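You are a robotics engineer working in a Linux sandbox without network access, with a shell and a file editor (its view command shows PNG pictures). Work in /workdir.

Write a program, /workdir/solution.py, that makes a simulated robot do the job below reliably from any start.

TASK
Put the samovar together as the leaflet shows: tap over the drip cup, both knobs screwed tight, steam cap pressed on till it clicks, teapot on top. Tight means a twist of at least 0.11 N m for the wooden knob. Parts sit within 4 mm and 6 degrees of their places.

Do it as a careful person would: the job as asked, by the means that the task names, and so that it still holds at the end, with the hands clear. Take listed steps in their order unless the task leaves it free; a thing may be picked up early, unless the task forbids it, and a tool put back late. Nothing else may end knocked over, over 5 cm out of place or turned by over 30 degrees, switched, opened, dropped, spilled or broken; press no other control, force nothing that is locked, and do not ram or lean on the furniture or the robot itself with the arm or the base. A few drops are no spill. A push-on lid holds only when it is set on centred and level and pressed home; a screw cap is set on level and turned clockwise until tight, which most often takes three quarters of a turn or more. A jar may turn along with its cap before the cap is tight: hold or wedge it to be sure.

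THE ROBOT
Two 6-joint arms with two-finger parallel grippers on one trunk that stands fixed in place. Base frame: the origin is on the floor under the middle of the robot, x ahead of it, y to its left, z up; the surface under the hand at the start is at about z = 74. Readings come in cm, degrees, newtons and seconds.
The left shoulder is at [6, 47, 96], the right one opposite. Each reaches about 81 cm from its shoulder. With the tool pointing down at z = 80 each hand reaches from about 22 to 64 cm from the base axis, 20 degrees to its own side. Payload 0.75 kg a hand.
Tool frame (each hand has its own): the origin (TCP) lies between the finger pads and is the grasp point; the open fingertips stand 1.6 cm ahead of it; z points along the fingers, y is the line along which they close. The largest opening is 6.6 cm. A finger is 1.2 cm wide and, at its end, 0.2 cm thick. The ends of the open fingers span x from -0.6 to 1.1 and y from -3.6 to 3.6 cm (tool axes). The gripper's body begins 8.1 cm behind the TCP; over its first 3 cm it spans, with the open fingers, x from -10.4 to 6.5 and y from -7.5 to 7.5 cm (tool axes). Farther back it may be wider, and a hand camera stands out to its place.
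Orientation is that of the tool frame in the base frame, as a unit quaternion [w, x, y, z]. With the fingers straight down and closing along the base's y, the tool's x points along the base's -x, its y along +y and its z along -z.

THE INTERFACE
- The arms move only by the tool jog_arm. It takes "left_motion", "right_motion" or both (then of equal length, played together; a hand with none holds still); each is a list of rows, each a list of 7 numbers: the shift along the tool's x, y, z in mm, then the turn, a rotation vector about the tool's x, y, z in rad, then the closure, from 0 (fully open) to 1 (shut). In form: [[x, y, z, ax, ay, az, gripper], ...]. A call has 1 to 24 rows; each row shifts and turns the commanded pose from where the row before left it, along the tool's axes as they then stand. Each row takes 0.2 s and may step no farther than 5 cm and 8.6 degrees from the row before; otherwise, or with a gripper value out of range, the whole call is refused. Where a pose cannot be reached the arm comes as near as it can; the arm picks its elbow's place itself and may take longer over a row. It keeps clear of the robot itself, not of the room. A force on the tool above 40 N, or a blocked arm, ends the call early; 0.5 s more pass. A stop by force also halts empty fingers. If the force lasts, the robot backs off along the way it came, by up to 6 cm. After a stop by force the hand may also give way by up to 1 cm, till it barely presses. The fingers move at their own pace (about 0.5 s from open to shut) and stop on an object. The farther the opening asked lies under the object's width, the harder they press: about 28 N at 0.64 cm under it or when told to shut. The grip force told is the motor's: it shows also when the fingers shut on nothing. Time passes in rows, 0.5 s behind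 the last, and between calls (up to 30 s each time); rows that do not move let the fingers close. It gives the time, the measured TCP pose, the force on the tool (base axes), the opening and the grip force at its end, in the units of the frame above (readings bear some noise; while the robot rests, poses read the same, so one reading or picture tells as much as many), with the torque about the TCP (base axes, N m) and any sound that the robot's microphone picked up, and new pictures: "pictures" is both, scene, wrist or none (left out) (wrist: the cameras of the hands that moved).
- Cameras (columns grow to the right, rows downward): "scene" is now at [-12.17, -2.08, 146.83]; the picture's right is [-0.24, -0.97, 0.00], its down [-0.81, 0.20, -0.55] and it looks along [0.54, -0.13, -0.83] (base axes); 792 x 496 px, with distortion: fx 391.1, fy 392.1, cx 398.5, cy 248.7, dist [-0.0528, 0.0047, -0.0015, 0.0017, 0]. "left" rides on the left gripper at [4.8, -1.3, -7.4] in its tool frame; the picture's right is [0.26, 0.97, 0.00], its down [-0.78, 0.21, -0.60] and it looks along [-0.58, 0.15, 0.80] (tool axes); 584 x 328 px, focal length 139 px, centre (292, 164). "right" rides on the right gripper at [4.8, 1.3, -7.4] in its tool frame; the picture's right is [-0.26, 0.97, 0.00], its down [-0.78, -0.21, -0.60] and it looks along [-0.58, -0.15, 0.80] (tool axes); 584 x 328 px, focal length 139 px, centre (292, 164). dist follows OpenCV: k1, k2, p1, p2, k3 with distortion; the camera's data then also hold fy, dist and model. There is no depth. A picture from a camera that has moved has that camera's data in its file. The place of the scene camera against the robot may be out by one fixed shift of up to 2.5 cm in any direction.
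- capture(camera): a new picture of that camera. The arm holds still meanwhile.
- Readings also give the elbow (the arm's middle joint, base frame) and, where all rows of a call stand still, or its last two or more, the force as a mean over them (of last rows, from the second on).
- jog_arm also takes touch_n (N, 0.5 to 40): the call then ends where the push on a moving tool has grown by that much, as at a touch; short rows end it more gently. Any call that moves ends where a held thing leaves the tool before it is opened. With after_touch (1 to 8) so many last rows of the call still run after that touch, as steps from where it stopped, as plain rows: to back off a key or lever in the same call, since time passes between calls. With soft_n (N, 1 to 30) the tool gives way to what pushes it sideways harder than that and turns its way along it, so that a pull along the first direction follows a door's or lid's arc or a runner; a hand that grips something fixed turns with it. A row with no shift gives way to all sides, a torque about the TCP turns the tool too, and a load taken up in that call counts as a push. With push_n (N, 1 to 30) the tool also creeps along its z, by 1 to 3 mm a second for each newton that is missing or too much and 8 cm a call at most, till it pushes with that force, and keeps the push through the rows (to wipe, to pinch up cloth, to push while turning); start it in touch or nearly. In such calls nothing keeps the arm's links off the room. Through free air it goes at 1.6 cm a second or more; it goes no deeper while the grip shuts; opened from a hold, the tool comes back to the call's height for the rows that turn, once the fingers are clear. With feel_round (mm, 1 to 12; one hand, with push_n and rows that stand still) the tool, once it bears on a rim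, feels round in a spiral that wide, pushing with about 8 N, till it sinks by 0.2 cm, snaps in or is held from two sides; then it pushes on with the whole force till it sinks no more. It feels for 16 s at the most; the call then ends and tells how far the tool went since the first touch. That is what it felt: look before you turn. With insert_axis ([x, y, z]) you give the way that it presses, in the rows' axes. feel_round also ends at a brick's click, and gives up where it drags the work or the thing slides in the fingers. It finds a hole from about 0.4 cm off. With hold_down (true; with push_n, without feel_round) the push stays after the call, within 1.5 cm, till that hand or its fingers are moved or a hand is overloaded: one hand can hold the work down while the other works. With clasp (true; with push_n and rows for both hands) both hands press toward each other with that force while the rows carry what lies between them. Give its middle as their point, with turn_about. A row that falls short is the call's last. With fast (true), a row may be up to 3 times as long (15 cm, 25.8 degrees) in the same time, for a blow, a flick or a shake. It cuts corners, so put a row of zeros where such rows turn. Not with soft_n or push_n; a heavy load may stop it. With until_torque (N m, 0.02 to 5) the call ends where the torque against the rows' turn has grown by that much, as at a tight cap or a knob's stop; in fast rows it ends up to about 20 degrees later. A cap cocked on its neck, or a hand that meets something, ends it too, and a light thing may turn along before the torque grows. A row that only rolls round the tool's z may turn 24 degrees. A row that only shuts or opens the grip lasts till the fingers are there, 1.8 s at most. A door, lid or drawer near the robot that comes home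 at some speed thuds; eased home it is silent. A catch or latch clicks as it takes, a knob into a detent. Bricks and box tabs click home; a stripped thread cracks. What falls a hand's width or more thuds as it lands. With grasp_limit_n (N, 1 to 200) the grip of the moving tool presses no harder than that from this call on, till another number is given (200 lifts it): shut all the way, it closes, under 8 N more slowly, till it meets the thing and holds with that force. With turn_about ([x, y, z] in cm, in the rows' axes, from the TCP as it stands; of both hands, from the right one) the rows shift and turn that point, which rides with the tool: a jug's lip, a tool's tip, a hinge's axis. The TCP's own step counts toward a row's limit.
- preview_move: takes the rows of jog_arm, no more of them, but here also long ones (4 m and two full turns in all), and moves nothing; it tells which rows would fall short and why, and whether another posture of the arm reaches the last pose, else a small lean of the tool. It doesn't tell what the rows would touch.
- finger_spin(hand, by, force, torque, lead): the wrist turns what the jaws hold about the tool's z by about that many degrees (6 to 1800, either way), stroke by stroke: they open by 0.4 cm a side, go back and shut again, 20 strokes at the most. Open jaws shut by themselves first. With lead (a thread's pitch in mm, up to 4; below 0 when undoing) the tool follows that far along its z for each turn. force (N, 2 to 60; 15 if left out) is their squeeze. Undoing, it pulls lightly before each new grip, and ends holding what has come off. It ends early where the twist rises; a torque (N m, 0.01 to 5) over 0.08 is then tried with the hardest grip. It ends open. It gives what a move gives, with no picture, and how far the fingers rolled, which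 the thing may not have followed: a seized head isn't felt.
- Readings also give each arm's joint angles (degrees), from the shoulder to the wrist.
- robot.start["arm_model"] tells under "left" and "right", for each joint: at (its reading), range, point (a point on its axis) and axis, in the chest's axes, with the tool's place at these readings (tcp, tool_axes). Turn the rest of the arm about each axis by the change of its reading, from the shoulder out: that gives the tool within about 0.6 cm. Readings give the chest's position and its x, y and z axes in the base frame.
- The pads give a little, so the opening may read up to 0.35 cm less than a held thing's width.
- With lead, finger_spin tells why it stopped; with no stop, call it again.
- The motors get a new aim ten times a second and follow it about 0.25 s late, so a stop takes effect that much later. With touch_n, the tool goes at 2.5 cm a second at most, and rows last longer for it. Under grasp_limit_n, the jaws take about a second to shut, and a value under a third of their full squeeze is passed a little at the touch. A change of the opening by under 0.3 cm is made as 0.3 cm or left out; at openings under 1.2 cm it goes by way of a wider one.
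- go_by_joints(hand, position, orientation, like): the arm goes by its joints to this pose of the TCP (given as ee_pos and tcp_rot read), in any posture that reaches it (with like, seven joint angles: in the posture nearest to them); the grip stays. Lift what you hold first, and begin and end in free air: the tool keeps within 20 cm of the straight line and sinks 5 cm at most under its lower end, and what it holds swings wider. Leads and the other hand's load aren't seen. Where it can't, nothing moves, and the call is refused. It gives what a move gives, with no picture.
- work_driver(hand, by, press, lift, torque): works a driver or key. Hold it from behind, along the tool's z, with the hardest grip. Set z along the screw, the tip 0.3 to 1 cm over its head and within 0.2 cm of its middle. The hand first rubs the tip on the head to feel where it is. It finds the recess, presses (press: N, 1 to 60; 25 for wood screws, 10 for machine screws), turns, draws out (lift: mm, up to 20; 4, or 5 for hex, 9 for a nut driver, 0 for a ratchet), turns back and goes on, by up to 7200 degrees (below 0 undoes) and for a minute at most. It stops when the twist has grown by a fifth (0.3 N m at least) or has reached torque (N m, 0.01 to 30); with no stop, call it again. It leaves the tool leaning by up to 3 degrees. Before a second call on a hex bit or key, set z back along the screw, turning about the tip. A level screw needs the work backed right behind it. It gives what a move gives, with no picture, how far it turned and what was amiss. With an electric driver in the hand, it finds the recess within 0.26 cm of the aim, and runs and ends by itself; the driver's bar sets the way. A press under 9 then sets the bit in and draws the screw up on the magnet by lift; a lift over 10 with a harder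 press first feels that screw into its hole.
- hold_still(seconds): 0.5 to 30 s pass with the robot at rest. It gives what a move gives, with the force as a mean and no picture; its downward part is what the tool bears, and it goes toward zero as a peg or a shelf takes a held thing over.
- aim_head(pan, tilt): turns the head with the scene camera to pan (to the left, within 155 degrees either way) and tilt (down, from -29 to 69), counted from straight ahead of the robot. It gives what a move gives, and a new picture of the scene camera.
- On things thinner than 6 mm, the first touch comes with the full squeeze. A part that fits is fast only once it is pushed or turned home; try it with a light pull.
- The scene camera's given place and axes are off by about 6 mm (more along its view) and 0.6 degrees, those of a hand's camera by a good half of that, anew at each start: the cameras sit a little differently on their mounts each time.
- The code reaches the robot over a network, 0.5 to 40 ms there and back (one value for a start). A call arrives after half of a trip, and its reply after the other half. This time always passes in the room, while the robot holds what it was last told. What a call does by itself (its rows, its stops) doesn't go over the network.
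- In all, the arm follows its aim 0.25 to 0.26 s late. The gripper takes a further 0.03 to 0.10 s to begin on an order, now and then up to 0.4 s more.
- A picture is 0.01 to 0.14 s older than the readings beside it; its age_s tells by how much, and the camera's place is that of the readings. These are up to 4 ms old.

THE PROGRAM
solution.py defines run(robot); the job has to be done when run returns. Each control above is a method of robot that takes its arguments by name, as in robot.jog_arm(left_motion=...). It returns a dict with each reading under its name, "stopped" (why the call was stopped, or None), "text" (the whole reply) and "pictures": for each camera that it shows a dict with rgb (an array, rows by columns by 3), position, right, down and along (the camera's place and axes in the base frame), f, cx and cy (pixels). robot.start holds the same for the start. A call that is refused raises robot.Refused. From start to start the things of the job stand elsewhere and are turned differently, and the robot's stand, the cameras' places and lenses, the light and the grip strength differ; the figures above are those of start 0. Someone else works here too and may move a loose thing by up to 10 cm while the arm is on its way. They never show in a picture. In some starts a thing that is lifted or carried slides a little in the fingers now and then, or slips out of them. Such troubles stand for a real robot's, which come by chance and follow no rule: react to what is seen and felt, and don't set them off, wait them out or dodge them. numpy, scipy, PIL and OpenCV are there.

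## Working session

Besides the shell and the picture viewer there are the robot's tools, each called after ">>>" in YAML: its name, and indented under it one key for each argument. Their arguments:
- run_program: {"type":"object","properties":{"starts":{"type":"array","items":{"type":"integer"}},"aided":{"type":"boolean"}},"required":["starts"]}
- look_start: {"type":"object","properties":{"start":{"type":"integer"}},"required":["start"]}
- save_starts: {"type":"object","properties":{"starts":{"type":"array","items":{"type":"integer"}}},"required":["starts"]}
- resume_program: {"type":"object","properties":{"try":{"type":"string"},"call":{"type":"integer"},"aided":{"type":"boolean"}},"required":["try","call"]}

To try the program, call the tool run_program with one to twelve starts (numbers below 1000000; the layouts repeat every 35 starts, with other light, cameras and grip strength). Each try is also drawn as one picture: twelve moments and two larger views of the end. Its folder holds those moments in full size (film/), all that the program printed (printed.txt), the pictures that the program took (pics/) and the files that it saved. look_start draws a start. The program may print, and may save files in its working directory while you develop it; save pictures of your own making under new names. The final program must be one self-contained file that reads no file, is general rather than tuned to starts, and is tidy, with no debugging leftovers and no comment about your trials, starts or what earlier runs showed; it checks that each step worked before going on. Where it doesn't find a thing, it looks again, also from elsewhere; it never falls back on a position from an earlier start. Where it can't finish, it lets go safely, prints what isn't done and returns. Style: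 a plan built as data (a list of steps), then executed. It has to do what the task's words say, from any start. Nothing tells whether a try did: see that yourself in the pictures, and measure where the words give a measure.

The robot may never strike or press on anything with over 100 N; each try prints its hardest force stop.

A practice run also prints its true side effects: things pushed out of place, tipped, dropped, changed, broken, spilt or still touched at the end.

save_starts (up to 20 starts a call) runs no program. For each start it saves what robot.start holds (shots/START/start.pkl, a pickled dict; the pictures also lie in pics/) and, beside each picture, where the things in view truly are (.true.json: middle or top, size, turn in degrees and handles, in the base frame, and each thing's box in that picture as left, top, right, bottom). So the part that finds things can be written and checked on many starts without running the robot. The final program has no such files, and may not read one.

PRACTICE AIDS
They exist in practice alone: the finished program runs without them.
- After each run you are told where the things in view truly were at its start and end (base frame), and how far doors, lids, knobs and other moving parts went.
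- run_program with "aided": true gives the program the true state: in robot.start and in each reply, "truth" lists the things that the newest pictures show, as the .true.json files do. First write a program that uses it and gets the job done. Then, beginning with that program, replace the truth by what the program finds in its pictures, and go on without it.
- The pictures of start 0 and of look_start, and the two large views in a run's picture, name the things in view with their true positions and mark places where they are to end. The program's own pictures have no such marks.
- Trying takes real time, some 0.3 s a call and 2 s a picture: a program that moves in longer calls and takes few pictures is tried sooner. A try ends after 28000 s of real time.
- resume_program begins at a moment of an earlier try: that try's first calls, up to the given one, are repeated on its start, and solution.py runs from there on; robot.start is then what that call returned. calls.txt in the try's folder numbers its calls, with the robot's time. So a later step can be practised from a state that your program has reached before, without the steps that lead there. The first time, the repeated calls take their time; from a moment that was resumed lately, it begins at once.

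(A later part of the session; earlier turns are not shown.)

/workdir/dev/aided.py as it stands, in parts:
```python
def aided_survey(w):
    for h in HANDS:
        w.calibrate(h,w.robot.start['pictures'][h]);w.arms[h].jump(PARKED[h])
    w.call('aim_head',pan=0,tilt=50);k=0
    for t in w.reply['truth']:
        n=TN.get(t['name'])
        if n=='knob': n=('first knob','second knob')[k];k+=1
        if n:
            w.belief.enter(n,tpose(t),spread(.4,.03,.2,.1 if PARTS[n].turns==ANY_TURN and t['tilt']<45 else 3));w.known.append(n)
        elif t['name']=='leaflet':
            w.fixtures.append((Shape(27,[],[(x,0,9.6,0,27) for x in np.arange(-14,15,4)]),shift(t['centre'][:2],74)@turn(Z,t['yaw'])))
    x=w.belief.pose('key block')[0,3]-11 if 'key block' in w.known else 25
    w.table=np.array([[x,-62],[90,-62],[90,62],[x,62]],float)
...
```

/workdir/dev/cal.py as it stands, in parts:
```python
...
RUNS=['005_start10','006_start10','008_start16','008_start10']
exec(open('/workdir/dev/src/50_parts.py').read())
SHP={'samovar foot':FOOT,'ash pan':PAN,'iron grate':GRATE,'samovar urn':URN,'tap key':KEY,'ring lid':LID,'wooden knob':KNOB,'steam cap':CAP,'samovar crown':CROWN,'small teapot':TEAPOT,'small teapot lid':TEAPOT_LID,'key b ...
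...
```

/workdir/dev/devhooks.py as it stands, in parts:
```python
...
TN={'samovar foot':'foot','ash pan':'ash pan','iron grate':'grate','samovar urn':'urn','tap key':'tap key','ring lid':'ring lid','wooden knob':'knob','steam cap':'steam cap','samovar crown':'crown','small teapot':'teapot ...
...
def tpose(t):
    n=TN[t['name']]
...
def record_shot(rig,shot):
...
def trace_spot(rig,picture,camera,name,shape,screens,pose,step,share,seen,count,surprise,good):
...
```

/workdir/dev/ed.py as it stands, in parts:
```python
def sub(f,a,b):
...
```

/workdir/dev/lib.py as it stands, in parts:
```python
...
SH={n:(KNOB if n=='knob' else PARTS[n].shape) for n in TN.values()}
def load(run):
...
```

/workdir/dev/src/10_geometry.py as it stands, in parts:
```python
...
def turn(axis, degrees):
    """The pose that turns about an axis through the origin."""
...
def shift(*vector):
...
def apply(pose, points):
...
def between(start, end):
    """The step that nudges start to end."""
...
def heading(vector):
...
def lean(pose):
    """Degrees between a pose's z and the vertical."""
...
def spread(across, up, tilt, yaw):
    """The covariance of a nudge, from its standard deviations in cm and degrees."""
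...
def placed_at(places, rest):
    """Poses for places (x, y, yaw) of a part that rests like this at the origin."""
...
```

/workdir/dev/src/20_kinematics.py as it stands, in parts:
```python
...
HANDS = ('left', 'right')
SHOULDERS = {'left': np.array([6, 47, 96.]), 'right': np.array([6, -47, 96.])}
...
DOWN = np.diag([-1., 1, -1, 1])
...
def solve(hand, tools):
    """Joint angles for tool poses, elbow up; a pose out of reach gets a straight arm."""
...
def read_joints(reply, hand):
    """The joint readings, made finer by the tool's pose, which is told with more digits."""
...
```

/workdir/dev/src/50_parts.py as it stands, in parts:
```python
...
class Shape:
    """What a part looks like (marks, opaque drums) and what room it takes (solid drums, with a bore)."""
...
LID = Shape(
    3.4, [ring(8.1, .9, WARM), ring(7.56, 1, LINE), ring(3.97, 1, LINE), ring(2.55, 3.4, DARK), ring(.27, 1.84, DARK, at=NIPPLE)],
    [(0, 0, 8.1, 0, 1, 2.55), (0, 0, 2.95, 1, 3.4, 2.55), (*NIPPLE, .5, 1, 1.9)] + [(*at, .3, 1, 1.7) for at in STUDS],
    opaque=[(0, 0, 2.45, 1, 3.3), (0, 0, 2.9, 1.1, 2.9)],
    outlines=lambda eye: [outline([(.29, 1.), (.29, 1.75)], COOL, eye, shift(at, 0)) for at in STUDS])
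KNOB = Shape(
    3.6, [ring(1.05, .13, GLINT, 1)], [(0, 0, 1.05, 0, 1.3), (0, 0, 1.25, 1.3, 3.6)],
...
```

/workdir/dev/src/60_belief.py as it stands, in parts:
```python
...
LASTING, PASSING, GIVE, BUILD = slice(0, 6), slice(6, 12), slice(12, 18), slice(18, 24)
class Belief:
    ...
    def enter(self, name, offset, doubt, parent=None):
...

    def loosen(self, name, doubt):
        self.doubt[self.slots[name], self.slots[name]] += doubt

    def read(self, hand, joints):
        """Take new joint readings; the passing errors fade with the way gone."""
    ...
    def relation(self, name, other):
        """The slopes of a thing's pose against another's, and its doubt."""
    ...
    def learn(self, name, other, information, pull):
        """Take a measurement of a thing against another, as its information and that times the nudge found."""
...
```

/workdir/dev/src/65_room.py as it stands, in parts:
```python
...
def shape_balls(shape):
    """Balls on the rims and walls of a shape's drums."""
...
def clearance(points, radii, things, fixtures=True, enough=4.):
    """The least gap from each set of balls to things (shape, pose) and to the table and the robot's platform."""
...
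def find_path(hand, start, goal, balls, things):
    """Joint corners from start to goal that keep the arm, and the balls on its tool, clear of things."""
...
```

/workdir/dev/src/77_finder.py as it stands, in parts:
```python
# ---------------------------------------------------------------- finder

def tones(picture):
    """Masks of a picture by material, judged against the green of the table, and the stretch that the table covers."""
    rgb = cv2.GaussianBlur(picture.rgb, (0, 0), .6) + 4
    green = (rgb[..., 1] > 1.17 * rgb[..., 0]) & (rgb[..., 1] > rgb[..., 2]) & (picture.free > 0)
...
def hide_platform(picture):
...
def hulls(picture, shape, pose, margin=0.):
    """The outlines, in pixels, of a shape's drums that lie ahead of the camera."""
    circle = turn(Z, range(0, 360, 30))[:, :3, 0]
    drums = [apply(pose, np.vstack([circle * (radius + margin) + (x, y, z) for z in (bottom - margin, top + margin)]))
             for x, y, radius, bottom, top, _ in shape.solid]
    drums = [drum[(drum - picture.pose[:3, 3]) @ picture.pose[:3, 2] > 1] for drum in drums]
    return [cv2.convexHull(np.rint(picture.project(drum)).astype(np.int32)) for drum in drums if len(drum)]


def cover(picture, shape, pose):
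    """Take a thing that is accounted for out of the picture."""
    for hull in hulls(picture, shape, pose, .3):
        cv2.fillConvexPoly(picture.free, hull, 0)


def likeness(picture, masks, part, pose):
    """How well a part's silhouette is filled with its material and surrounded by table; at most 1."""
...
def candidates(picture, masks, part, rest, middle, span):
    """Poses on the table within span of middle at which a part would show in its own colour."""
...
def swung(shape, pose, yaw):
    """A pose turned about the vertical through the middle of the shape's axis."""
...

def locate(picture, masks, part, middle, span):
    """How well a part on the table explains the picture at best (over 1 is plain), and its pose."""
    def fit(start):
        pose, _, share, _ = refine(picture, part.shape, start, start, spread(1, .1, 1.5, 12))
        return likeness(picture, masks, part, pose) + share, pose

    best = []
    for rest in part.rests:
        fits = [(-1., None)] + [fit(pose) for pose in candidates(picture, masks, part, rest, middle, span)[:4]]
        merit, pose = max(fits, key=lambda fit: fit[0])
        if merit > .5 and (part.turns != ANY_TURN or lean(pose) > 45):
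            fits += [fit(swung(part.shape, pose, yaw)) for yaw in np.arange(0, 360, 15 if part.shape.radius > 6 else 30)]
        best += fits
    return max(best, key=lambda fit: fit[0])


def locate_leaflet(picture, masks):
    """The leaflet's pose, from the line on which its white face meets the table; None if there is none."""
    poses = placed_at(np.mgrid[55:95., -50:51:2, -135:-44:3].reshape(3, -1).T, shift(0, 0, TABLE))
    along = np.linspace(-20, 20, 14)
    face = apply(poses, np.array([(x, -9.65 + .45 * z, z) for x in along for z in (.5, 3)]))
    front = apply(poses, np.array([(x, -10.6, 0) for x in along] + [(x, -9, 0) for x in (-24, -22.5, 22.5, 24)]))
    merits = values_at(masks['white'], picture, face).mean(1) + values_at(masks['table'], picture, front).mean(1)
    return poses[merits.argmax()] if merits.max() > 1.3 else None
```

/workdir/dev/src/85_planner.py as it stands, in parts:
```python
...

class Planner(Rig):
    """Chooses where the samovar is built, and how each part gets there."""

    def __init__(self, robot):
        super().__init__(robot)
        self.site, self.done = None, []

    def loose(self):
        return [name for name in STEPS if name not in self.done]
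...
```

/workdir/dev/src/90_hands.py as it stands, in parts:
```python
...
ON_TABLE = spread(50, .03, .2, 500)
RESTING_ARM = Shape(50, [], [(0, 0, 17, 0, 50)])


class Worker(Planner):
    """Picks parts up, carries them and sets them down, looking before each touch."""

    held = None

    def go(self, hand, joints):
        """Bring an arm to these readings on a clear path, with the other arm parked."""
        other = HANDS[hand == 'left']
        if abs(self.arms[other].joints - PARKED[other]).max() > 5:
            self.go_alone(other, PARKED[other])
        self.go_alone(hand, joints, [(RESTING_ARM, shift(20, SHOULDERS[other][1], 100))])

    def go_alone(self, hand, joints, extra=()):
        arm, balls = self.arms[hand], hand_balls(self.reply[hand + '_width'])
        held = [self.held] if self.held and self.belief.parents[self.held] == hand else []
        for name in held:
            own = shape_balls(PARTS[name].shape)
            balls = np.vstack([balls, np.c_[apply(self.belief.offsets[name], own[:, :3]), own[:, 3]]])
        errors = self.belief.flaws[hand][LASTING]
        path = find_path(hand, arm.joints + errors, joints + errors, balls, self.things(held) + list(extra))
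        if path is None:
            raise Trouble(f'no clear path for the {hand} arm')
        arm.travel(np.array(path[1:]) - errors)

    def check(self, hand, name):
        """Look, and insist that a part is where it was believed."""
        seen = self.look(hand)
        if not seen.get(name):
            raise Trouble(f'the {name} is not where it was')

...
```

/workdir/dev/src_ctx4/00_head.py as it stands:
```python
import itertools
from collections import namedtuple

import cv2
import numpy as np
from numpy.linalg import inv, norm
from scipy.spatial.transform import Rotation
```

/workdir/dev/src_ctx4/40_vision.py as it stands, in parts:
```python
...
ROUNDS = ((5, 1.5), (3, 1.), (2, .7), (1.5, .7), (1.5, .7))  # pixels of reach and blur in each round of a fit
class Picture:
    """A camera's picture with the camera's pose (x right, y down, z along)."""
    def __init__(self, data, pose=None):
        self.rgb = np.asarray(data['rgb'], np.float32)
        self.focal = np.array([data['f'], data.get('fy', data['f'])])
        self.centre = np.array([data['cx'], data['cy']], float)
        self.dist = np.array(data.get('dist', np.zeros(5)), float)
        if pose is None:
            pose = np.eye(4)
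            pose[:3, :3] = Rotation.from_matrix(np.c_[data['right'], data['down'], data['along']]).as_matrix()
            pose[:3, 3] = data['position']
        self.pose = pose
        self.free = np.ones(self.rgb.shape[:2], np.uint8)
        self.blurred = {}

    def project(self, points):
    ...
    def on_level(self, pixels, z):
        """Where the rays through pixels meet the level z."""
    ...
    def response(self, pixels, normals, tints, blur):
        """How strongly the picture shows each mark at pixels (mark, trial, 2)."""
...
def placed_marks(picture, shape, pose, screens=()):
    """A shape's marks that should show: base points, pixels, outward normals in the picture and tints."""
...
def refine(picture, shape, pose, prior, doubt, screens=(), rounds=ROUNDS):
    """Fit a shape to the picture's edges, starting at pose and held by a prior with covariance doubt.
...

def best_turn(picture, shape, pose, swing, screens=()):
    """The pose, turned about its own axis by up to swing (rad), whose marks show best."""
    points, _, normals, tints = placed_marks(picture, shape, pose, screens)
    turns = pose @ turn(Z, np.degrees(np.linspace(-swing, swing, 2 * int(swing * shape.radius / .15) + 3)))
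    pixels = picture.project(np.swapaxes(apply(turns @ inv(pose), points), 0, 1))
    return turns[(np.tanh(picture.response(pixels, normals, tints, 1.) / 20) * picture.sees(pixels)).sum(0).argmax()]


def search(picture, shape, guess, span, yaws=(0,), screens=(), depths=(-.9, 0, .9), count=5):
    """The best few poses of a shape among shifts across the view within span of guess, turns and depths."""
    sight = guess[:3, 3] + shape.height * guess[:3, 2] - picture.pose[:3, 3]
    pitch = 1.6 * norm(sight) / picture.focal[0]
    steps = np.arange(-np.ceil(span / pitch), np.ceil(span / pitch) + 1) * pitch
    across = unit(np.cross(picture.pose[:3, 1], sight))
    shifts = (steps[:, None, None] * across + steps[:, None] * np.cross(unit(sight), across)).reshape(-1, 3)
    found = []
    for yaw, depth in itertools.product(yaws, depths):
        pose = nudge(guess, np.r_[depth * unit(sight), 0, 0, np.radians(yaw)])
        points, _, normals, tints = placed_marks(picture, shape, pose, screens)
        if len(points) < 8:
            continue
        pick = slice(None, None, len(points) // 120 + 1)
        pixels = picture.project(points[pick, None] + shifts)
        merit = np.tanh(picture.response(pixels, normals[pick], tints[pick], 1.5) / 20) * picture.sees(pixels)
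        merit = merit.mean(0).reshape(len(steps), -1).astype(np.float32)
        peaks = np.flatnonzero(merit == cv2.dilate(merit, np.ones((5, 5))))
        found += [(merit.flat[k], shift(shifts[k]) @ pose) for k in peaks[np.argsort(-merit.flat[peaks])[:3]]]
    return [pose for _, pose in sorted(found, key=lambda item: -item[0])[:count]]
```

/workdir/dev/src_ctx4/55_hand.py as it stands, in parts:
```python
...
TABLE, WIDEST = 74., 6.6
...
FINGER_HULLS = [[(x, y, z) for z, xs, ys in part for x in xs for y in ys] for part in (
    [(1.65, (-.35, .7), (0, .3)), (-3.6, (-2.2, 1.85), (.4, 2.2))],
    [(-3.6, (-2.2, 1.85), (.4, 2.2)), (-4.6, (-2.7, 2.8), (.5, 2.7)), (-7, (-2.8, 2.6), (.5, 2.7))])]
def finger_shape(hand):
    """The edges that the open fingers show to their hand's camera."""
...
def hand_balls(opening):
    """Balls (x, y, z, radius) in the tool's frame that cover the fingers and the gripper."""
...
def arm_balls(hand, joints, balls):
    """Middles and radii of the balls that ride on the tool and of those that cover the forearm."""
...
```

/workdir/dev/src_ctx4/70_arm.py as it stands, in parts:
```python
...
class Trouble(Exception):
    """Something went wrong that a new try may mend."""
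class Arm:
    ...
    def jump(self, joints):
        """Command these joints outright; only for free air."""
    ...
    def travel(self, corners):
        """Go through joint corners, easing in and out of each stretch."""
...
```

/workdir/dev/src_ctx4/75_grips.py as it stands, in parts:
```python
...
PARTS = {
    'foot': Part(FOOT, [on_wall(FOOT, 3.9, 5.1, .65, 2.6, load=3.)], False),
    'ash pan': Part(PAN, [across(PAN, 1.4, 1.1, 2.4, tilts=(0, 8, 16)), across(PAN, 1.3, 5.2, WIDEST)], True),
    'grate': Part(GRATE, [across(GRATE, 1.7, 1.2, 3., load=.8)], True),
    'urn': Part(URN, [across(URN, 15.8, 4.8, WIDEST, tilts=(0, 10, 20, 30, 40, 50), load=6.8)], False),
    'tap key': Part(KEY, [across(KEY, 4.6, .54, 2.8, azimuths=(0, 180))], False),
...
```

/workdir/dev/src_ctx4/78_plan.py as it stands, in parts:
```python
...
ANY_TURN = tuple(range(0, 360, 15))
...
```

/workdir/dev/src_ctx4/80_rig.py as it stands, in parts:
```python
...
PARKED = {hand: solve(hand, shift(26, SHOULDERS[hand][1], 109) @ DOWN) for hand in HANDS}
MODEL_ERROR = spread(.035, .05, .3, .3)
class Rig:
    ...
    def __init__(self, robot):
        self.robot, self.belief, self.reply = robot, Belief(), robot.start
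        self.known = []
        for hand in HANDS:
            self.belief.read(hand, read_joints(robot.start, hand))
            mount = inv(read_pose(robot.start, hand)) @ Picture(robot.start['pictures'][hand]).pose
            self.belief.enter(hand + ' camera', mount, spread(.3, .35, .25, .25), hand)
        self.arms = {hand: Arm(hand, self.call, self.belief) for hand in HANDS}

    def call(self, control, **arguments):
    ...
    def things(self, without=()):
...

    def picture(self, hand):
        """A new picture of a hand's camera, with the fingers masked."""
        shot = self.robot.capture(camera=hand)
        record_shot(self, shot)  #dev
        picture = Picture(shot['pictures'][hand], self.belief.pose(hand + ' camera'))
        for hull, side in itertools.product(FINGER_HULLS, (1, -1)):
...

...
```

View /workdir/v.png

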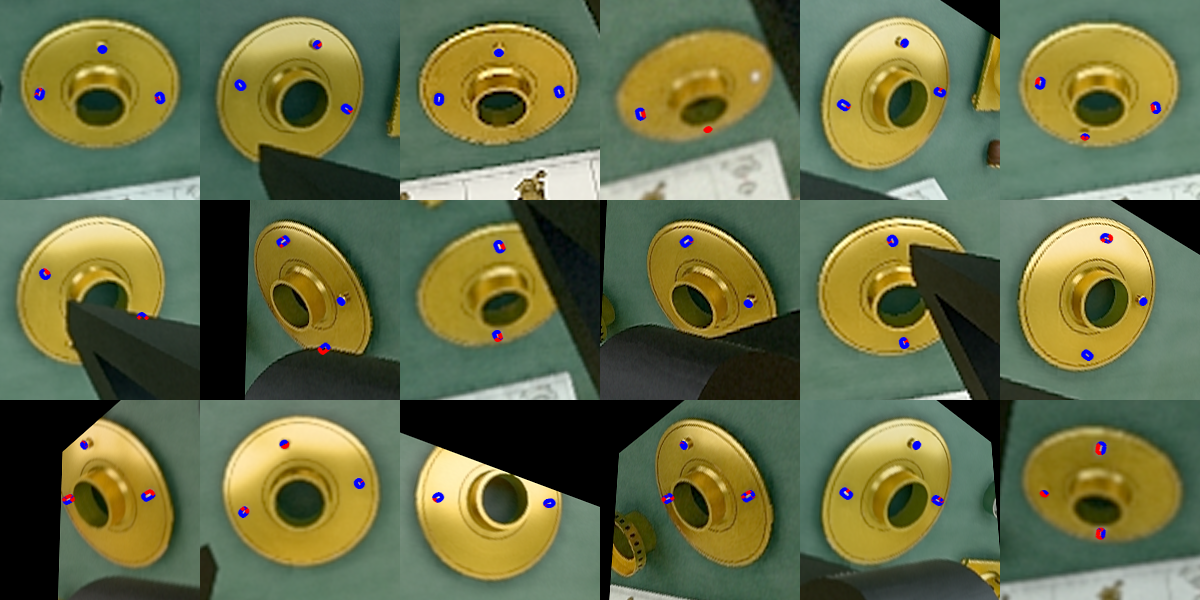

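```bash
cd /workdir/dev; cat ed.py; python3 - <<'E'
exec(open('ed.py').read())
s=open('src/77_finder.py').read()
i=s.index('def locate(');j=s.index('def locate_leaflet')
s=s[:i]+'''def evidence(share, seen):
    """What a fit's marks say for it; those that are missing speak against it."""
    return seen * (share - .4)


def locate(picture, masks, part, middle, span):
    """A part's pose on the table as fitted, and as it rests exactly; None where it doesn't show plainly."""
    def fit(start):
        pose, _, share, seen = refine(picture, part.shape, start, start, spread(1, .1, 1.5, 12))
        return likeness(picture, masks, part, pose), share, seen, pose

    found = []
    for rest in part.rests:
        fits = [fit(pose) for pose in candidates(picture, masks, part, rest, middle, span)[:4]]
        alike, share, _, pose = max(fits, key=lambda fit: fit[0] + fit[1], default=(-1, 0, 0, None))
        if alike + share > .5 and (part.turns != ANY_TURN or lean(pose) > 45):
            if part.shape is LID:
                fits = [fit(best_turn(picture, LID, pose, np.pi))]
            else:
                fits += [fit(swung(part.shape, pose, yaw)) for yaw in np.arange(0, 360, 15 if part.shape.radius > 6 else 30)]
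            most = max(fit[2] for fit in fits)
            alike, share, _, pose = max(fits, key=lambda fit: fit[0] + evidence(*fit[1:3]) / most)
        if alike + share > PLAIN:
            found.append((alike + share, pose, placed_at(np.array([[*pose[:2, 3], heading((pose @ inv(rest))[:3, 0])]]), rest)[0]))
        say('    locate', f'{alike:.2f} {share:.2f}', None if pose is None else pose[:3, 3])  #dev
    return max(found, key=lambda fit: fit[0])[1:] if found else None


def vanished(picture, masks, shape, pose):
    """Whether bare table shows where a thing should be."""
    inside = np.zeros_like(picture.free)
    for hull in hulls(picture, shape, pose, -.1):
        cv2.fillConvexPoly(inside, hull, 1)
    shown = inside & picture.free > 0
    return shown.sum() > .3 * inside.sum() + 10 and masks['table'][shown].mean() > .65


def table_points(picture, masks):
    """Places near enough to the camera at which it shows the table."""
    rows, columns = np.nonzero(cv2.erode((masks['table'] & masks['stretch']).astype(np.uint8), np.ones((5, 5)))[::3, ::3])
    points = picture.on_level(np.c_[np.r_[columns, 0], np.r_[rows, 0]] * 3, TABLE)[:-1]
    return points[norm(points - picture.pose[:3, 3], axis=1) < 1.7 * (picture.pose[2, 3] - TABLE), :2]


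'''+s[j:]
s=s.replace('''# ---------------------------------------------------------------- finder
''','''# ---------------------------------------------------------------- finder

PLAIN = 1.  # likeness and share of marks, added, from which a part counts as found

''')
s=s.replace('''def cover(picture, shape, pose):
    """Take a thing that is accounted for out of the picture."""
    for hull in hulls(picture, shape, pose, .3):
        cv2.fillConvexPoly(picture.free, hull, 0)
''','''def covered(picture, things):
    """A copy of the picture without the things (shape, pose) that are accounted for."""
    rest = copy.copy(picture)
    rest.free = picture.free.copy()
    for shape, pose in things:
        for hull in hulls(picture, shape, pose, .3):
            cv2.fillConvexPoly(rest.free, hull, 0)
    return rest
''')
s=s.replace("return [cv2.convexHull(np.rint(picture.project(drum)).astype(np.int32)) for drum in drums if len(drum)]","return [cv2.convexHull(np.rint(picture.project(drum).clip(-3e3, 3e3)).astype(np.int32)) for drum in drums if len(drum)]")
open('src/77_finder.py','w').write(s)
sub('00_head.py','import itertools','import copy\nimport itertools')

s=open('src/80_rig.py').read()
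i=s.index('    def picture(self, hand)')
s=s[:i]+'''    def picture(self, source):
        """A new picture of the scene camera or of a hand's, with the robot itself masked."""
        shot = self.robot.capture(camera=source)
        record_shot(self, shot)  #dev
        picture = Picture(shot['pictures'][source], self.belief.pose(source + ' camera'))
        picture.camera = source + ' camera'
        if source in HANDS:
            for hull, side in itertools.product(FINGER_HULLS, (1, -1)):
                corners = apply(self.arms[source].tool, (np.array(hull) + Y * self.reply[source + '_width'] / 2) * [1, side, 1])
                cv2.fillConvexPoly(picture.free, cv2.convexHull(np.clip(picture.project(corners), -3e3, 3e3).astype(np.int32)), 0)
            picture.free = cv2.erode(picture.free, np.ones((5, 5)))
            picture.free[285:] = 0
        hide_platform(picture)
        balls = [ball for hand in HANDS if hand != source for ball in zip(*arm_balls(hand, self.arms[hand].joints, hand_balls(WIDEST)))]
        return covered(picture, [(Shape(0, [], [(0, 0, radius, -radius, radius)]), shift(middle)) for middle, radius in balls])

    def calibrate(self, hand, data):
        """Learn where a hand's camera sits from a picture of its open fingers."""
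        picture = Picture(data)
        picture.camera = hand + ' camera'
        return self.spot(picture, hand, finger_shape(hand), needed=.6)

    def spot(self, picture, name, shape, start=None, needed=.45):
        """Fit a thing at start, or near where it is believed, and learn from the fit. None: too little of it shows."""
        picture.pose, prior = self.belief.pose(picture.camera), self.belief.pose(name)
        screens = self.things([name])
        count = len(placed_marks(picture, shape, prior, screens)[0])
        if count < 18:
            return None
        doubt = self.belief.relation(name, picture.camera)[1]
        loose = 3 * doubt + 4 * MODEL_ERROR
        pixel = norm(prior[:3, 3] + prior[:3, 2] * shape.height - picture.pose[:3, 3]) / picture.focal[0]
        span, swing = 2.8 * np.sqrt(np.linalg.eigvalsh(doubt[:3, :3])[-1]), 2.3 * np.sqrt(doubt[5, 5])
        starts, pitch = [prior if start is None else start], min(5 * pixel / max(shape.radius, 1), .25)
        if start is None and (span > 3 * pixel or swing > pitch):
            yaws = np.degrees(np.arange(-int(swing / pitch), int(swing / pitch) + 1) * pitch)
            starts += search(picture, shape, prior, span, yaws, screens, (-.9, 0, .9) if span > 1.5 else (0,), 4)
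        fits = [refine(picture, shape, start, prior, loose, screens) for start in starts]
        pose, information, share, seen = max(fits, key=lambda fit: fit[2] * min(fit[3], count))
        if shape is LID and seen:
            pose = best_turn(picture, shape, pose, min(swing + .03, .5), screens)
            pose, information, share, seen = refine(picture, shape, pose, prior, loose, screens, ROUNDS[2:])
        step = between(prior, pose)
        blur = inv(np.eye(6) + information @ MODEL_ERROR)
        information, pull = blur @ information, blur @ (information + inv(loose)) @ step
        surprise = step @ inv(loose) @ step
        good = bool(share > needed and seen > .6 * count and surprise < 12)
        trace_spot(self, picture, picture.camera, name, shape, screens, pose, step, share, seen, count, surprise, good)  #dev
        if good:
            self.belief.learn(name, picture.camera, information, pull)
        return good

    def weigh_twin(self, picture, name):
        """Gather evidence on whether a part on the table stands as believed or half a turn round."""
        shape, pose = PARTS[name].shape, self.belief.pose(name)
        picture.pose, poses = self.belief.pose(picture.camera), (pose, swung(shape, pose, 180))
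        fits = [refine(picture, shape, start, start, spread(.5, .1, 1, 3), self.things([name]))[2:] for start in poses]
        if max(share for share, _ in fits) > .45:
            self.twins[name] += evidence(*fits[0]) - evidence(*fits[1])
            say('    twin', name, self.twins[name])  #dev
        if self.twins[name] < 0:
            self.belief.enter(name, poses[1], spread(.5, .03, .2, 4))
            self.twins[name] *= -1
        if self.twins[name] > 40:
            del self.twins[name]

    def find(self, picture, name, middle=(50, 0), span=66):
        """Search a picture for a part on the table, and take it up into the belief."""
        part, picture.pose = PARTS[name], self.belief.pose(picture.camera)
        say('   find', name)  #dev
        found = locate(covered(picture, self.things([name, *self.belief.riders(name)])), tones(picture), part, middle, span)
        if found:
            fitted, resting = found
            faceless = part.turns == ANY_TURN and lean(resting) < 45
            self.belief.enter(name, resting, spread(2, .03, .2, .1 if faceless else 8))
            self.known = [other for other in PARTS if other in self.known or other == name]
            self.spot(picture, name, part.shape, fitted, needed=.3)
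            if part.turns == ONE_WAY or lean(resting) > 45:
                self.twins[name] = 0.
                self.weigh_twin(picture, name)
        return bool(found)

    def study(self, picture):
        """Learn from all parts in a picture; tells for each whether it is where it was believed."""
        eye, zoom = picture.pose[:3, 3], picture.focal[0] / 139
        reach = {name: norm(self.belief.pose(name)[:3, 3] - eye) / zoom for name in self.known}
        order = sorted(self.known, key=lambda name: reach[name] / PARTS[name].shape.radius ** .5)
        seen = {name: self.spot(picture, name, PARTS[name].shape) for name in order if reach[name] < 25 + 5 * PARTS[name].shape.radius}
        for name, good in seen.items():
            pose = self.belief.pose(name)
            if good is None or self.belief.parents[name]:
                continue
            if not good and vanished(covered(picture, self.things([name])), tones(picture), PARTS[name].shape, pose):
                say('VANISHED', name)  #dev
                self.known.remove(name)
                self.find(picture, name, pose[:2, 3], 14)
            elif name in self.twins:
                self.weigh_twin(picture, name)
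        return seen

    def look(self, source):
        return self.study(self.picture(source))
'''
s=s.replace("        self.known = []\n","        self.known, self.twins = [], {}\n")
open('src/80_rig.py','w').write(s)
sub('40_vision.py',"        self.blurred = {}\n","        self.blurred, self.camera = {}, None\n")
sub('60_belief.py','''    def loosen(self''','''    def riders(self, name):
        """All that rides on a thing, and on that in turn."""
        return [rider for child, parent in self.parents.items() if parent == name for rider in [child, *self.riders(child)]]

    def loosen(self''')
E
cat > src/82_survey.py <<'E'
# ---------------------------------------------------------------- survey

# Places of the tool, pointing down, from which the left hand looks; the right one takes their mirror images.
VANTAGES = [[(33, 18, 99), (44, 36, 101)], [(52, 20, 102), (27, 30, 97), (27, 2, 101)]]
RESTING_ARM = Shape(50, [], [(0, 0, 17, 0, 50)])


class Surveyor(Rig):
    """Moves the arms through free air, and finds the parts and the table's edges."""

    def __init__(self, robot):
        super().__init__(robot)
        self.held, self.table = None, np.zeros((0, 2))

    def missing(self):
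        return [name for name in PARTS if name not in self.known and name != 'leaflet']

    def park(self, hand):
        if abs(self.arms[hand].joints - PARKED[hand]).max() > 5:
            self.go_alone(hand, PARKED[hand])

    def go(self, hand, joints):
        """Bring an arm to these readings on a clear path, with the other arm parked."""
        other = HANDS[hand == 'left']
        self.park(other)
        self.go_alone(hand, joints, [(RESTING_ARM, shift(20, SHOULDERS[other][1], 100))])

    def go_alone(self, hand, joints, extra=()):
        arm, balls = self.arms[hand], hand_balls(self.reply[hand + '_width'])
        held = [self.held] if self.held and self.belief.parents[self.held] == hand else []
        for name in held:
            own = shape_balls(PARTS[name].shape)
            balls = np.vstack([balls, np.c_[apply(self.belief.offsets[name], own[:, :3]), own[:, 3]]])
        errors = self.belief.flaws[hand][LASTING]
        path = find_path(hand, arm.joints + errors, joints + errors, balls, self.things(held) + list(extra))
        if path is None:
            raise Trouble(f'no clear path for the {hand} arm')
        arm.travel(np.array(path[1:]) - errors)

    def wake(self):
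        """Bring the arms out of the head's view, and turn it to the table."""
        for hand in HANDS:
            self.calibrate(hand, self.robot.start['pictures'][hand])
            self.arms[hand].jump(PARKED[hand])
        head = Picture(self.call('aim_head', pan=0, tilt=50)['pictures']['scene'])
        self.belief.enter('scene camera', head.pose, spread(1.3, 1.3, .6, .6))

    def note_leaflet(self, picture):
        picture.pose = self.belief.pose(picture.camera)
        pose = locate_leaflet(picture, tones(picture))
        if pose is not None:
            self.belief.enter('leaflet', pose, spread(1, .1, .1, 2))
            self.known = ['leaflet'] + [name for name in self.known if name != 'leaflet']

    def note_table(self, picture):
        picture.pose = self.belief.pose(picture.camera)
        points = np.vstack([self.table, table_points(picture, tones(picture))])
        self.table = cv2.convexHull(points.astype(np.float32))[:, 0].astype(float)

    def scan(self, picture):
        self.study(picture)
        for name in self.missing():
            self.find(picture, name)

    def survey(self):
        """Look with the head, then with the hands, till every part is found."""
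        first = not len(self.table)
        for hand in HANDS:
            self.park(hand)
        pictures = [self.picture('scene')]
        if first:
            self.note_leaflet(pictures[0])
        self.scan(pictures[0])
        for places, hand in itertools.product(VANTAGES, HANDS):
            for x, y, z in places:
                joints = solve(hand, shift(x, y * np.sign(SHOULDERS[hand][1]), z) @ DOWN)
                wanted = self.missing() or first and places is VANTAGES[0]
                if wanted and clearance(*arm_balls(hand, joints, hand_balls(WIDEST)), self.things()) > 3:
                    self.go(hand, joints)
                    pictures.append(self.picture(hand))
                    self.scan(pictures[-1])
                    self.note_table(pictures[-1])
        if first:
            self.note_leaflet(pictures[0])
            self.note_table(pictures[0])
        if self.missing():
            raise Trouble('not found: ' + ', '.join(self.missing()))
E
python3 - <<'E'
exec(open('/workdir/dev/ed.py').read())
sub('85_planner.py','class Planner(Rig)','class Planner(Surveyor)')
s=open('/workdir/dev/src/90_hands.py').read()
i=s.index('    held = None');j=s.index('    def check(self')
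s=s[:i]+s[j:]
s=s.replace("RESTING_ARM = Shape(50, [], [(0, 0, 17, 0, 50)])\n","")
open('/workdir/dev/src/90_hands.py','w').write(s)
E
cat > g2.py <<'E'
exec(open('lib.py').read())
import time
VERB='v' in sys.argv
def say(*a):
    if VERB: print(*a)
def record(*a): pass
class Fake:
    def __init__(s,n):
        s.L=load(f'022_start{n}')[0];s.start=pickle.load(open(f'/workdir/shots/{n%35}/start.pkl','rb'));s.caps=[l[2] for l in s.L if l[0]=='capture'];s.k=0
    def capture(s,camera):
        if camera=='scene': return s.L[2][2]
        s.k+=1;return s.caps[s.k-1]
    def aim_head(s,**k): return s.L[2][2]
class B(Builder):
    def park(s,hand): pass
    def go(s,hand,joints):
        r=s.robot.caps[s.robot.k];s.reply=r
        for h in HANDS: s.belief.read(h,read_joints(r,h))
def judge(name,pose,T):
    n='knob' if 'knob' in name else name
    c=[tpose(t) for t in T if TN.get(t['name'])==n]
    if not c: return None
    mid=lambda g:g[:3,3]+g[:3,2]*SH[n].height/2
    g=min(c,key=lambda g:norm(mid(g)-mid(pose)));k=2 if lean(g)>45 else 0;per=360 if k else 360/len(PARTS[name].turns)
    dy=(heading(pose[:3,k])-heading(g[:3,k])+per/2)%per-per/2 if per>15 else 0
    return mid(pose)[:2]-mid(g)[:2],dy,abs(lean(pose)-lean(g))
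if __name__=='__main__':
  for n in [int(a) for a in sys.argv[1:] if a!='v'] or (35,40,43,49,53,54,59,64,66,67):
    t0=time.time();f=Fake(n);w=B(f)
    for h in HANDS: w.arms[h].jump=lambda q:None
    w.calibrate=lambda *a:None
    w.wake()
    try: w.survey()
    except (Trouble,IndexError) as e: print('TROUBLE',e,w.missing())
    T=[t for l in f.L for t in l[2].get('truth',[])];o=[]
    for name in w.known[1:]:
        j=judge(name,w.belief.pose(name),T);o.append(f"{name[-4:]}{norm(j[0]):.1f}"+(f"y{j[1]:.0f}" if abs(j[1])>3 else '') if j else name+'?')
    print(n,*o,{k[-4:]:round(v) for k,v in w.twins.items()},'front',[float(next(x for x in np.arange(10,50,.5) if cv2.pointPolygonTest(w.table.astype(np.float32),(x,y),False)>0)) for y in (-30.,0.,30.)],f'{time.time()-t0:.0f}s',flush=True)
E
(python3 g2.py 35 40 43 49 53 > /tmp/a.txt 2>&1 &  python3 g2.py 54 59 64 66 67 > /tmp/b.txt 2>&1; wait); cat /tmp/a.txt /tmp/b.txt
```

```text
def sub(f,a,b):
    f=f if f.startswith('/') else '/workdir/dev/src/'+f
    s=open(f).read();assert s.count(a)==1,(f,a,s.count(a));open(f,'w').write(s.replace(a,b))
35 urn1.8 foot1.2  lid1.2y129 apot0.9 rown0.8 lock1.5 rate1.2  lid1.1  pan1.3  key1.6y-4 knob1.3 knob1.5  cap1.2 {' lid': 4, 'knob': 31} front [22.5, 22.5, 23.0] 10s
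40 urn0.6 foot0.7  lid0.5y93 apot0.4 rown0.4 lock0.7 rate0.4  lid0.5  pan0.4  key0.6 knob0.4 knob0.6  cap0.6 {' lid': 13, 'apot': 37} front [21.5, 21.5, 21.5] 10s
43 urn0.6 foot0.8  lid0.9y-44 apot1.2 rown1.3 lock0.7 rate0.8  lid0.9  pan1.2  key0.5 knob0.7 knob0.9  cap0.9 {' lid': 3, 'apot': 34, 'knob': 18} front [30.0, 30.0, 30.5] 9s
TROUBLE list index out of range ['teapot lid']
49 urn1.2 foot1.0  lid1.1y119 apot1.3 rown1.3 lock0.7 rate1.0  pan0.9  key0.9 knob1.1 knob0.8  cap0.8 {' lid': 0, 'apot': 29, 'knob': 35} front [18.5, 17.5, 17.0] 9s
53 urn0.5 foot0.4  lid0.3 apot0.1 rown0.1 lock0.5 rate0.4  lid0.3  pan0.2  key0.5 knob0.4 knob0.5  cap0.3 {' lid': 32, 'knob': 19} front [22.0, 22.0, 22.5] 9s
54 urn0.4 foot0.6  lid0.8 apot0.8 rown1.0 lock0.4 rate0.5  lid0.5  pan0.4  key0.3 knob0.3 knob0.4  cap0.6 {'apot': 40, 'knob': 23} front [26.0, 25.5, 26.5] 10s
TROUBLE list index out of range ['grate']
59 urn1.0 foot1.1  lid1.4 apot1.6 rown1.6 lock0.9  lid1.3  pan1.1  key0.9 knob1.2 knob0.9  cap1.2 {'apot': 29, 'knob': 17} front [18.0, 17.5, 17.0] 9s
64 urn0.6 foot0.5  lid0.7y-52 apot0.6 rown0.6 lock0.4 rate0.5  lid0.7  pan0.5  key0.5 knob0.4 knob0.6  cap0.7 {' lid': 20, 'knob': 33} front [18.5, 18.0, 18.0] 9s
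66 urn0.9 foot0.5  lid0.5y-47 apot0.6 rown0.3 lock0.9 rate0.8  lid0.8  pan0.5  key0.9 knob0.9 knob0.9  cap0.7 {' lid': 6} front [22.5, 21.5, 22.0] 10s
67 urn0.7 foot0.5  lid0.8 apot0.8 rown1.0 lock0.6 rate0.6  lid0.6  pan0.4  key0.4 knob0.7 knob0.8  cap0.7 {' lid': 22, 'knob': 21} front [26.0, 26.5, 27.0] 9s
```

```bash
cd /workdir/dev; python3 - <<'E'
exec(open('ed.py').read())
s=open('src/40_vision.py').read()
i=s.index('def best_turn');j=s.index('def search')
s=s[:i]+'''def best_turn(picture, shape, pose, swing, screens=()):
    """The pose, turned about its own axis by up to swing (rad), whose marks show best."""
    def votes(turned):
        _, pixels, normals, tints = placed_marks(picture, shape, turned, screens)
        return (np.tanh(picture.response(pixels[:, None], normals, tints, .7) / 15) - .25).sum() if len(pixels) else 0

    return max(pose @ turn(Z, np.degrees(np.linspace(-swing, swing, 2 * int(swing * shape.radius / .2) + 3))), key=votes)


'''+s[j:]
open('src/40_vision.py','w').write(s)
sub('50_parts.py',"KNOB = Shape(","LID_PINS = Shape(3.4, LID.edges[-1:], LID.solid, LID.opaque, LID.outlines)\nKNOB = Shape(")
sub('77_finder.py',"best_turn(picture, LID, pose, np.pi)","best_turn(picture, LID_PINS, pose, np.pi)")
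sub('80_rig.py',"best_turn(picture, shape, pose, min(swing + .03, .5), screens)","best_turn(picture, LID_PINS, pose, min(swing + .03, .5), screens)")
E
(python3 g2.py 35 40 43 64 66 > /tmp/a.txt 2>&1 &  python3 g2.py v 49 59 2>&1 | grep -A1 -E "find (grate|teapot lid)|^[0-9]" | grep -v '^--' > /tmp/b.txt ; wait); cat /tmp/a.txt; cut -c1-150 /tmp/b.txt; python3 - <<'E'
exec(open('lib.py').read())
for n,nm in ((49,'small teapot lid'),(59,'iron grate')):
    L=load(f'022_start{n}')[0];print([t['centre'] for l in L for t in l[2].get('truth',[]) if t['name']==nm][:1])
E
```

```text
35 urn1.7y3 foot1.2  lid1.1 apot0.9 rown0.8 lock1.4 rate1.1  lid1.0  pan1.1  key1.5y-4 knob1.4 knob1.1  cap1.1 {' lid': 33, 'apot': 13, 'knob': 32} front [22.5, 22.5, 23.0] 10s
40 urn0.5 foot0.6  lid0.4 apot0.1 rown0.3 lock0.7 rate0.4  lid0.5  pan0.4  key0.6 knob0.5 knob0.6  cap0.6 {'apot': 36} front [22.0, 21.5, 21.5] 10s
43 urn0.6 foot0.8  lid0.9 apot1.0 rown1.2 lock0.7 rate0.7  lid0.8  pan1.1  key0.5 knob0.7 knob0.9  cap0.8 {' lid': 21, 'apot': 36, 'knob': 20} front [30.0, 30.0, 30.5] 7s
64 urn0.5 foot0.4  lid0.5 apot0.5 rown0.5 lock0.3 rate0.4  lid0.5  pan0.4  key0.4 knob0.3 knob0.4  cap0.6 {'knob': 33} front [18.0, 18.0, 18.0] 8s
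66 urn0.9 foot0.5  lid0.5 apot0.7 rown0.4 lock0.8 rate0.9  lid0.9  pan0.6  key0.9 knob0.9 knob0.9  cap0.7 {' lid': 35} front [22.5, 21.5, 22.0] 8s
   find grate
    locate 0.66 0.96 [ 31.68 -11.83  73.99]
   find teapot lid
    locate 0.38 0.09 [23.14 -2.56 74.  ]
   find teapot lid
    locate -1.00 0.00 None
   find teapot lid
    locate -1.00 0.00 None
   find teapot lid
    locate -1.00 0.00 None
   find teapot lid
    locate -1.00 0.00 None
49 urn1.1 foot1.0  lid1.1 apot1.3 rown1.2 lock0.7 rate1.0  pan0.9  key0.9 knob1.1 knob0.8  cap0.8 {'apot': 31, 'knob': 34} front [18.5, 17.5, 17.0] 9s
   find urn
   find grate
    locate -1.00 0.00 None
   find teapot lid
    locate 0.98 0.62 [ 28.77 -11.39  74.  ]
   find grate
    locate -1.00 0.00 None
   find grate
    locate -1.00 0.00 None
   find grate
    locate 0.38 0.11 [ 22.57 -11.64  74.  ]
   find grate
    locate -1.00 0.00 None
59 urn0.7 foot0.8  lid1.1 apot1.3 rown1.3 lock0.6  lid1.0  pan0.8  key0.7 knob0.9 knob0.7  cap0.9 {'apot': 32, 'knob': 17} front [18.5, 18.0, 17.5] 10
[[20.8, -3.9, 75.6]]
[[22.5, -11.5, 75.4]]
```

```bash
cd /workdir/dev; cat views.py; grep -E "^\[(99[3-9]|10[0-4][0-9])\]" ../runs/021*/say.txt | grep -v -E "inch|dip" | grep -E "teapot |crown|poke|down|placed|in hand" | grep -v "teapot lid" | cut -c1-210; grep -h SOUND ../runs/021*/say.txt | head -5
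```

```text
# views.py RUN call[:name] ... : raw picture (call) or overlay (call:name)
exec(open('lib.py').read())
L,V=load(sys.argv[1]);ims=[]
for a in sys.argv[2:]:
    i,_,n=a.partition(':');i=int(i)
    vs=[v for v in V if v[0]==i and (not n or v[1].startswith(n) or v[1].endswith(n))]
    r=L[i-1][2];h=vs[0][2].split()[0] if vs else list(r['pictures'])[0]
    if not n:
        im=r['pictures'][h]['rgb'];im=np.clip(255*(im/255.)**.75,0,255).astype(np.uint8);ims+=[cv2.resize(im[:300,0:300],(300,300)),im[:300,284:584]] if h!='scene' else [im[100:400,100:400],im[100:400,400:700]];continue
    _,name,camera,cp,pose,others,good,share=vs[-1];p=Picture(r['pictures'][h],cp)
    if h!='scene':
        M=mounts(V,0);mask(p,cp@inv(M[h]),r[h+'_width'])
    im=overlay(p,PARTS[name].shape,pose,300,[(PARTS[n].shape,g) for n,g in others]);cv2.putText(im,f'{i} {name} {share:.2f}',(2,12),0,.45,(255,255,255));ims.append(im)
montage(ims,4)
[993]     spot teapot      BAD d18 sh0.37 n145/145 sur4.0 [ 0.09 -0.34  0.3 ] [ 0.1 -0.2  0.4] true-fit [-0.04  0.44 -0.31] yaw -0 tilt 0
[993] TROUBLE the teapot is not where it was
[993] LEG teapot right cost 1.4 True [ 33.53 -41.32  73.95] -> [40.2   0.37 98.21] yaw -90 lean 0 tilt 30
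[996]     spot crown       ok  d21 sh0.64 n99/99 sur0.7 [ 0.01  0.05 -0.14] [ 0.4  0.1 -0. ] true-fit [-0.3  -0.01  0.27] yaw 170 tilt 0
[1000]     spot teapot      ok  d18 sh0.68 n146/154 sur9.4 [-0.17 -0.74  0.58] [ 0.2 -0.1  1.3] true-fit [ 0.17  0.74 -0.58] yaw -1 tilt 0
[1002]     spot teapot      ok  d16 sh0.61 n165/164 sur1.2 [-0.02 -0.09  0.12] [-0.1  0.1  0.1] true-fit [ 0.31  0.73 -0.17] yaw -1 tilt 0
[1005]   pick teapot right miss [ 0.1   0.03 -0.03  0.   -0.    0.  ] [  -9.87    1.66  146.59   55.02   34.92 -119.59]
[1010]     spot teapot      ok  d15 sh0.58 n141/139 sur0.5 [0.   0.   0.06] [-0.2 -0.6  0.6] true-fit [ 0.23  0.72 -0.1 ] yaw -2 tilt 1
[1010]   in hand [-0.13 -0.07  0.06  0.28 -0.45 -0.88] TRUE z [77.0, 85.1] c [33.6, -41.5, 81.0] tilt 1 yaw -105.0 belief-err [-0.2  -0.73  0.08]
[1014]     spot teapot      ok  d15 sh0.57 n140/141 sur0.1 [ 0.   -0.01  0.01] [-0.2 -0.4 -0.1] true-fit [ 0.16  0.88 -0.27] yaw -1 tilt 0
[1016]     spot teapot      ok  d15 sh0.57 n140/140 sur0.0 [ 0.   -0.01 -0.01] [-0.1 -0.1 -0.1] true-fit [ 0.14  0.96 -0.27] yaw -1 tilt 1
[1029]   poke [0. 0.] True [-0.07 -0.01  0.72 -0.55  0.69  0.25] TRUE z [98.5, 106.8] c [40.2, 0.9, 102.7] tilt 1 yaw -91.0 belief-err [-0.12 -1.08  0.16]
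[1038]   down [ 0.14  0.19  0.49 -0.45  0.64  0.29] TRUE z [98.3, 106.5] c [40.4, 1.1, 102.4] tilt 1 yaw -91.0 belief-err [-0.11 -1.08  0.22]
[1042]     spot teapot      ok  d18 sh0.67 n152/152 sur0.7 [-0.15 -0.12  0.21] [ 0.6 -1.  -0.1] true-fit [ 0.05  1.   -0.53] yaw -1 tilt 0
[1042]   placed teapot [ 0.03  0.06  0.62  0.11 -0.37  0.17] TRUE z [98.4, 106.3] c [40.2, 0.9, 102.3] tilt 0 yaw -91.0 belief-err [-0.02 -1.01  0.45]
[918] SOUND heard: snap
```

```bash
cd /workdir/dev; python3 views.py 021 993:teapot 1000:teapot 1002:teapot 1010:teapot 1014:teapot 1016:crown 1042:teapot 1042:crown; grep -E "^\[10(1[46]|42)\].*(crown|ring lid)" ../runs/021*/say.txt | cut -c1-170; python3 - <<'E'
exec(open('lib.py').read())
L,V=load('021')
for t in L[1041][2]['truth']:
    if 'teapot' in t['name'] or 'crown' in t['name'] or 'lid' in t['name']: print({k:t[k] for k in t if k!='box'})
print(L[917][2].keys())
E
```

```text
[1016]     spot ring lid    ok  d22 sh0.94 n19/19 sur0.2 [-0.07  0.08  0.09] [0.1 0.1 0.1] true-fit [-0.09  0.05 -0.09] yaw 0 tilt 0
[1042]     spot ring lid    ok  d25 sh0.93 n26/26 sur0.0 [-0.02  0.01  0.03] [ 0. -0.  0.] true-fit [-0.14  0.12 -0.03] yaw 0 tilt 0
{'name': 'ring lid', 'centre': [39.7, 0.3, 93.5], 'size': [16.2, 16.2, 3.4], 'yaw': -90.0, 'tilt': 0, 'foot_top_z': [91.8, 95.2]}
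{'name': 'samovar crown', 'centre': [39.9, 0.5, 97.4], 'size': [8.6, 8.4, 4.5], 'yaw': 79.0, 'tilt': 0, 'foot_top_z': [95.2, 99.7]}
{'name': 'small teapot', 'centre': [40.2, 0.9, 102.3], 'size': [15.4, 8.8, 7.9], 'yaw': -91.0, 'tilt': 0, 'foot_top_z': [98.4, 106.3]}
{'name': 'small teapot lid', 'centre': [25.4, -24.1, 75.6], 'size': [5.6, 5.6, 3.3], 'yaw': 157.0, 'tilt': 0, 'foot_top_z': [74.0, 77.3]}
dict_keys(['stopped', 'text', 'time', 'left_ee_pos', 'left_tcp_rot', 'left_contact_force', 'left_mean force', 'left_wrist_torque', 'left_width', 'left_grasp_force', 'left_joint angles', 'left_elbow', 'right_ee_pos', 'right_tcp_rot', 'right_contact_force', 'right_mean force', 'right_wrist_torque', 'right_width', 'right_grasp_force', 'right_joint angles', 'right_elbow', "right joints allow a turn about the tool's z of", 'chest position', 'chest axes', 'head pan, tilt', 'heard', 'truth', 'pictures', 'aims'])Traceback (most recent call last):
  File "/workdir/dev/views.py", line 10, in <module>
    _,name,camera,cp,pose,others,good,share=vs[-1];p=Picture(r['pictures'][h],cp)
                                            ~~^^^^
IndexError: list index out of range
```

View /workdir/v.png

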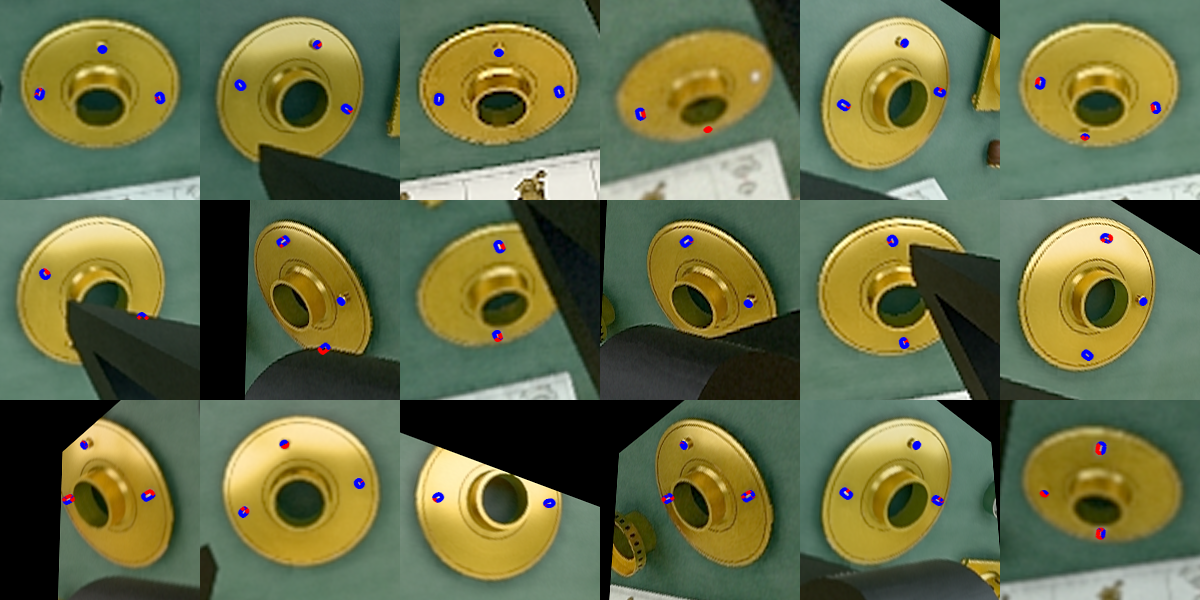

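```bash
cd /workdir/dev; python3 views.py 021 993:teapot 1000:teapot 1002:teapot 1010:teapot 1014:teapot 1042:teapot 1016; python3 - <<'E'
exec(open('lib.py').read())
L,V=load('021');print(repr(L[917][2]['heard']),repr(L[916][2].get('heard')))
E
```

```text
'snap' None
```

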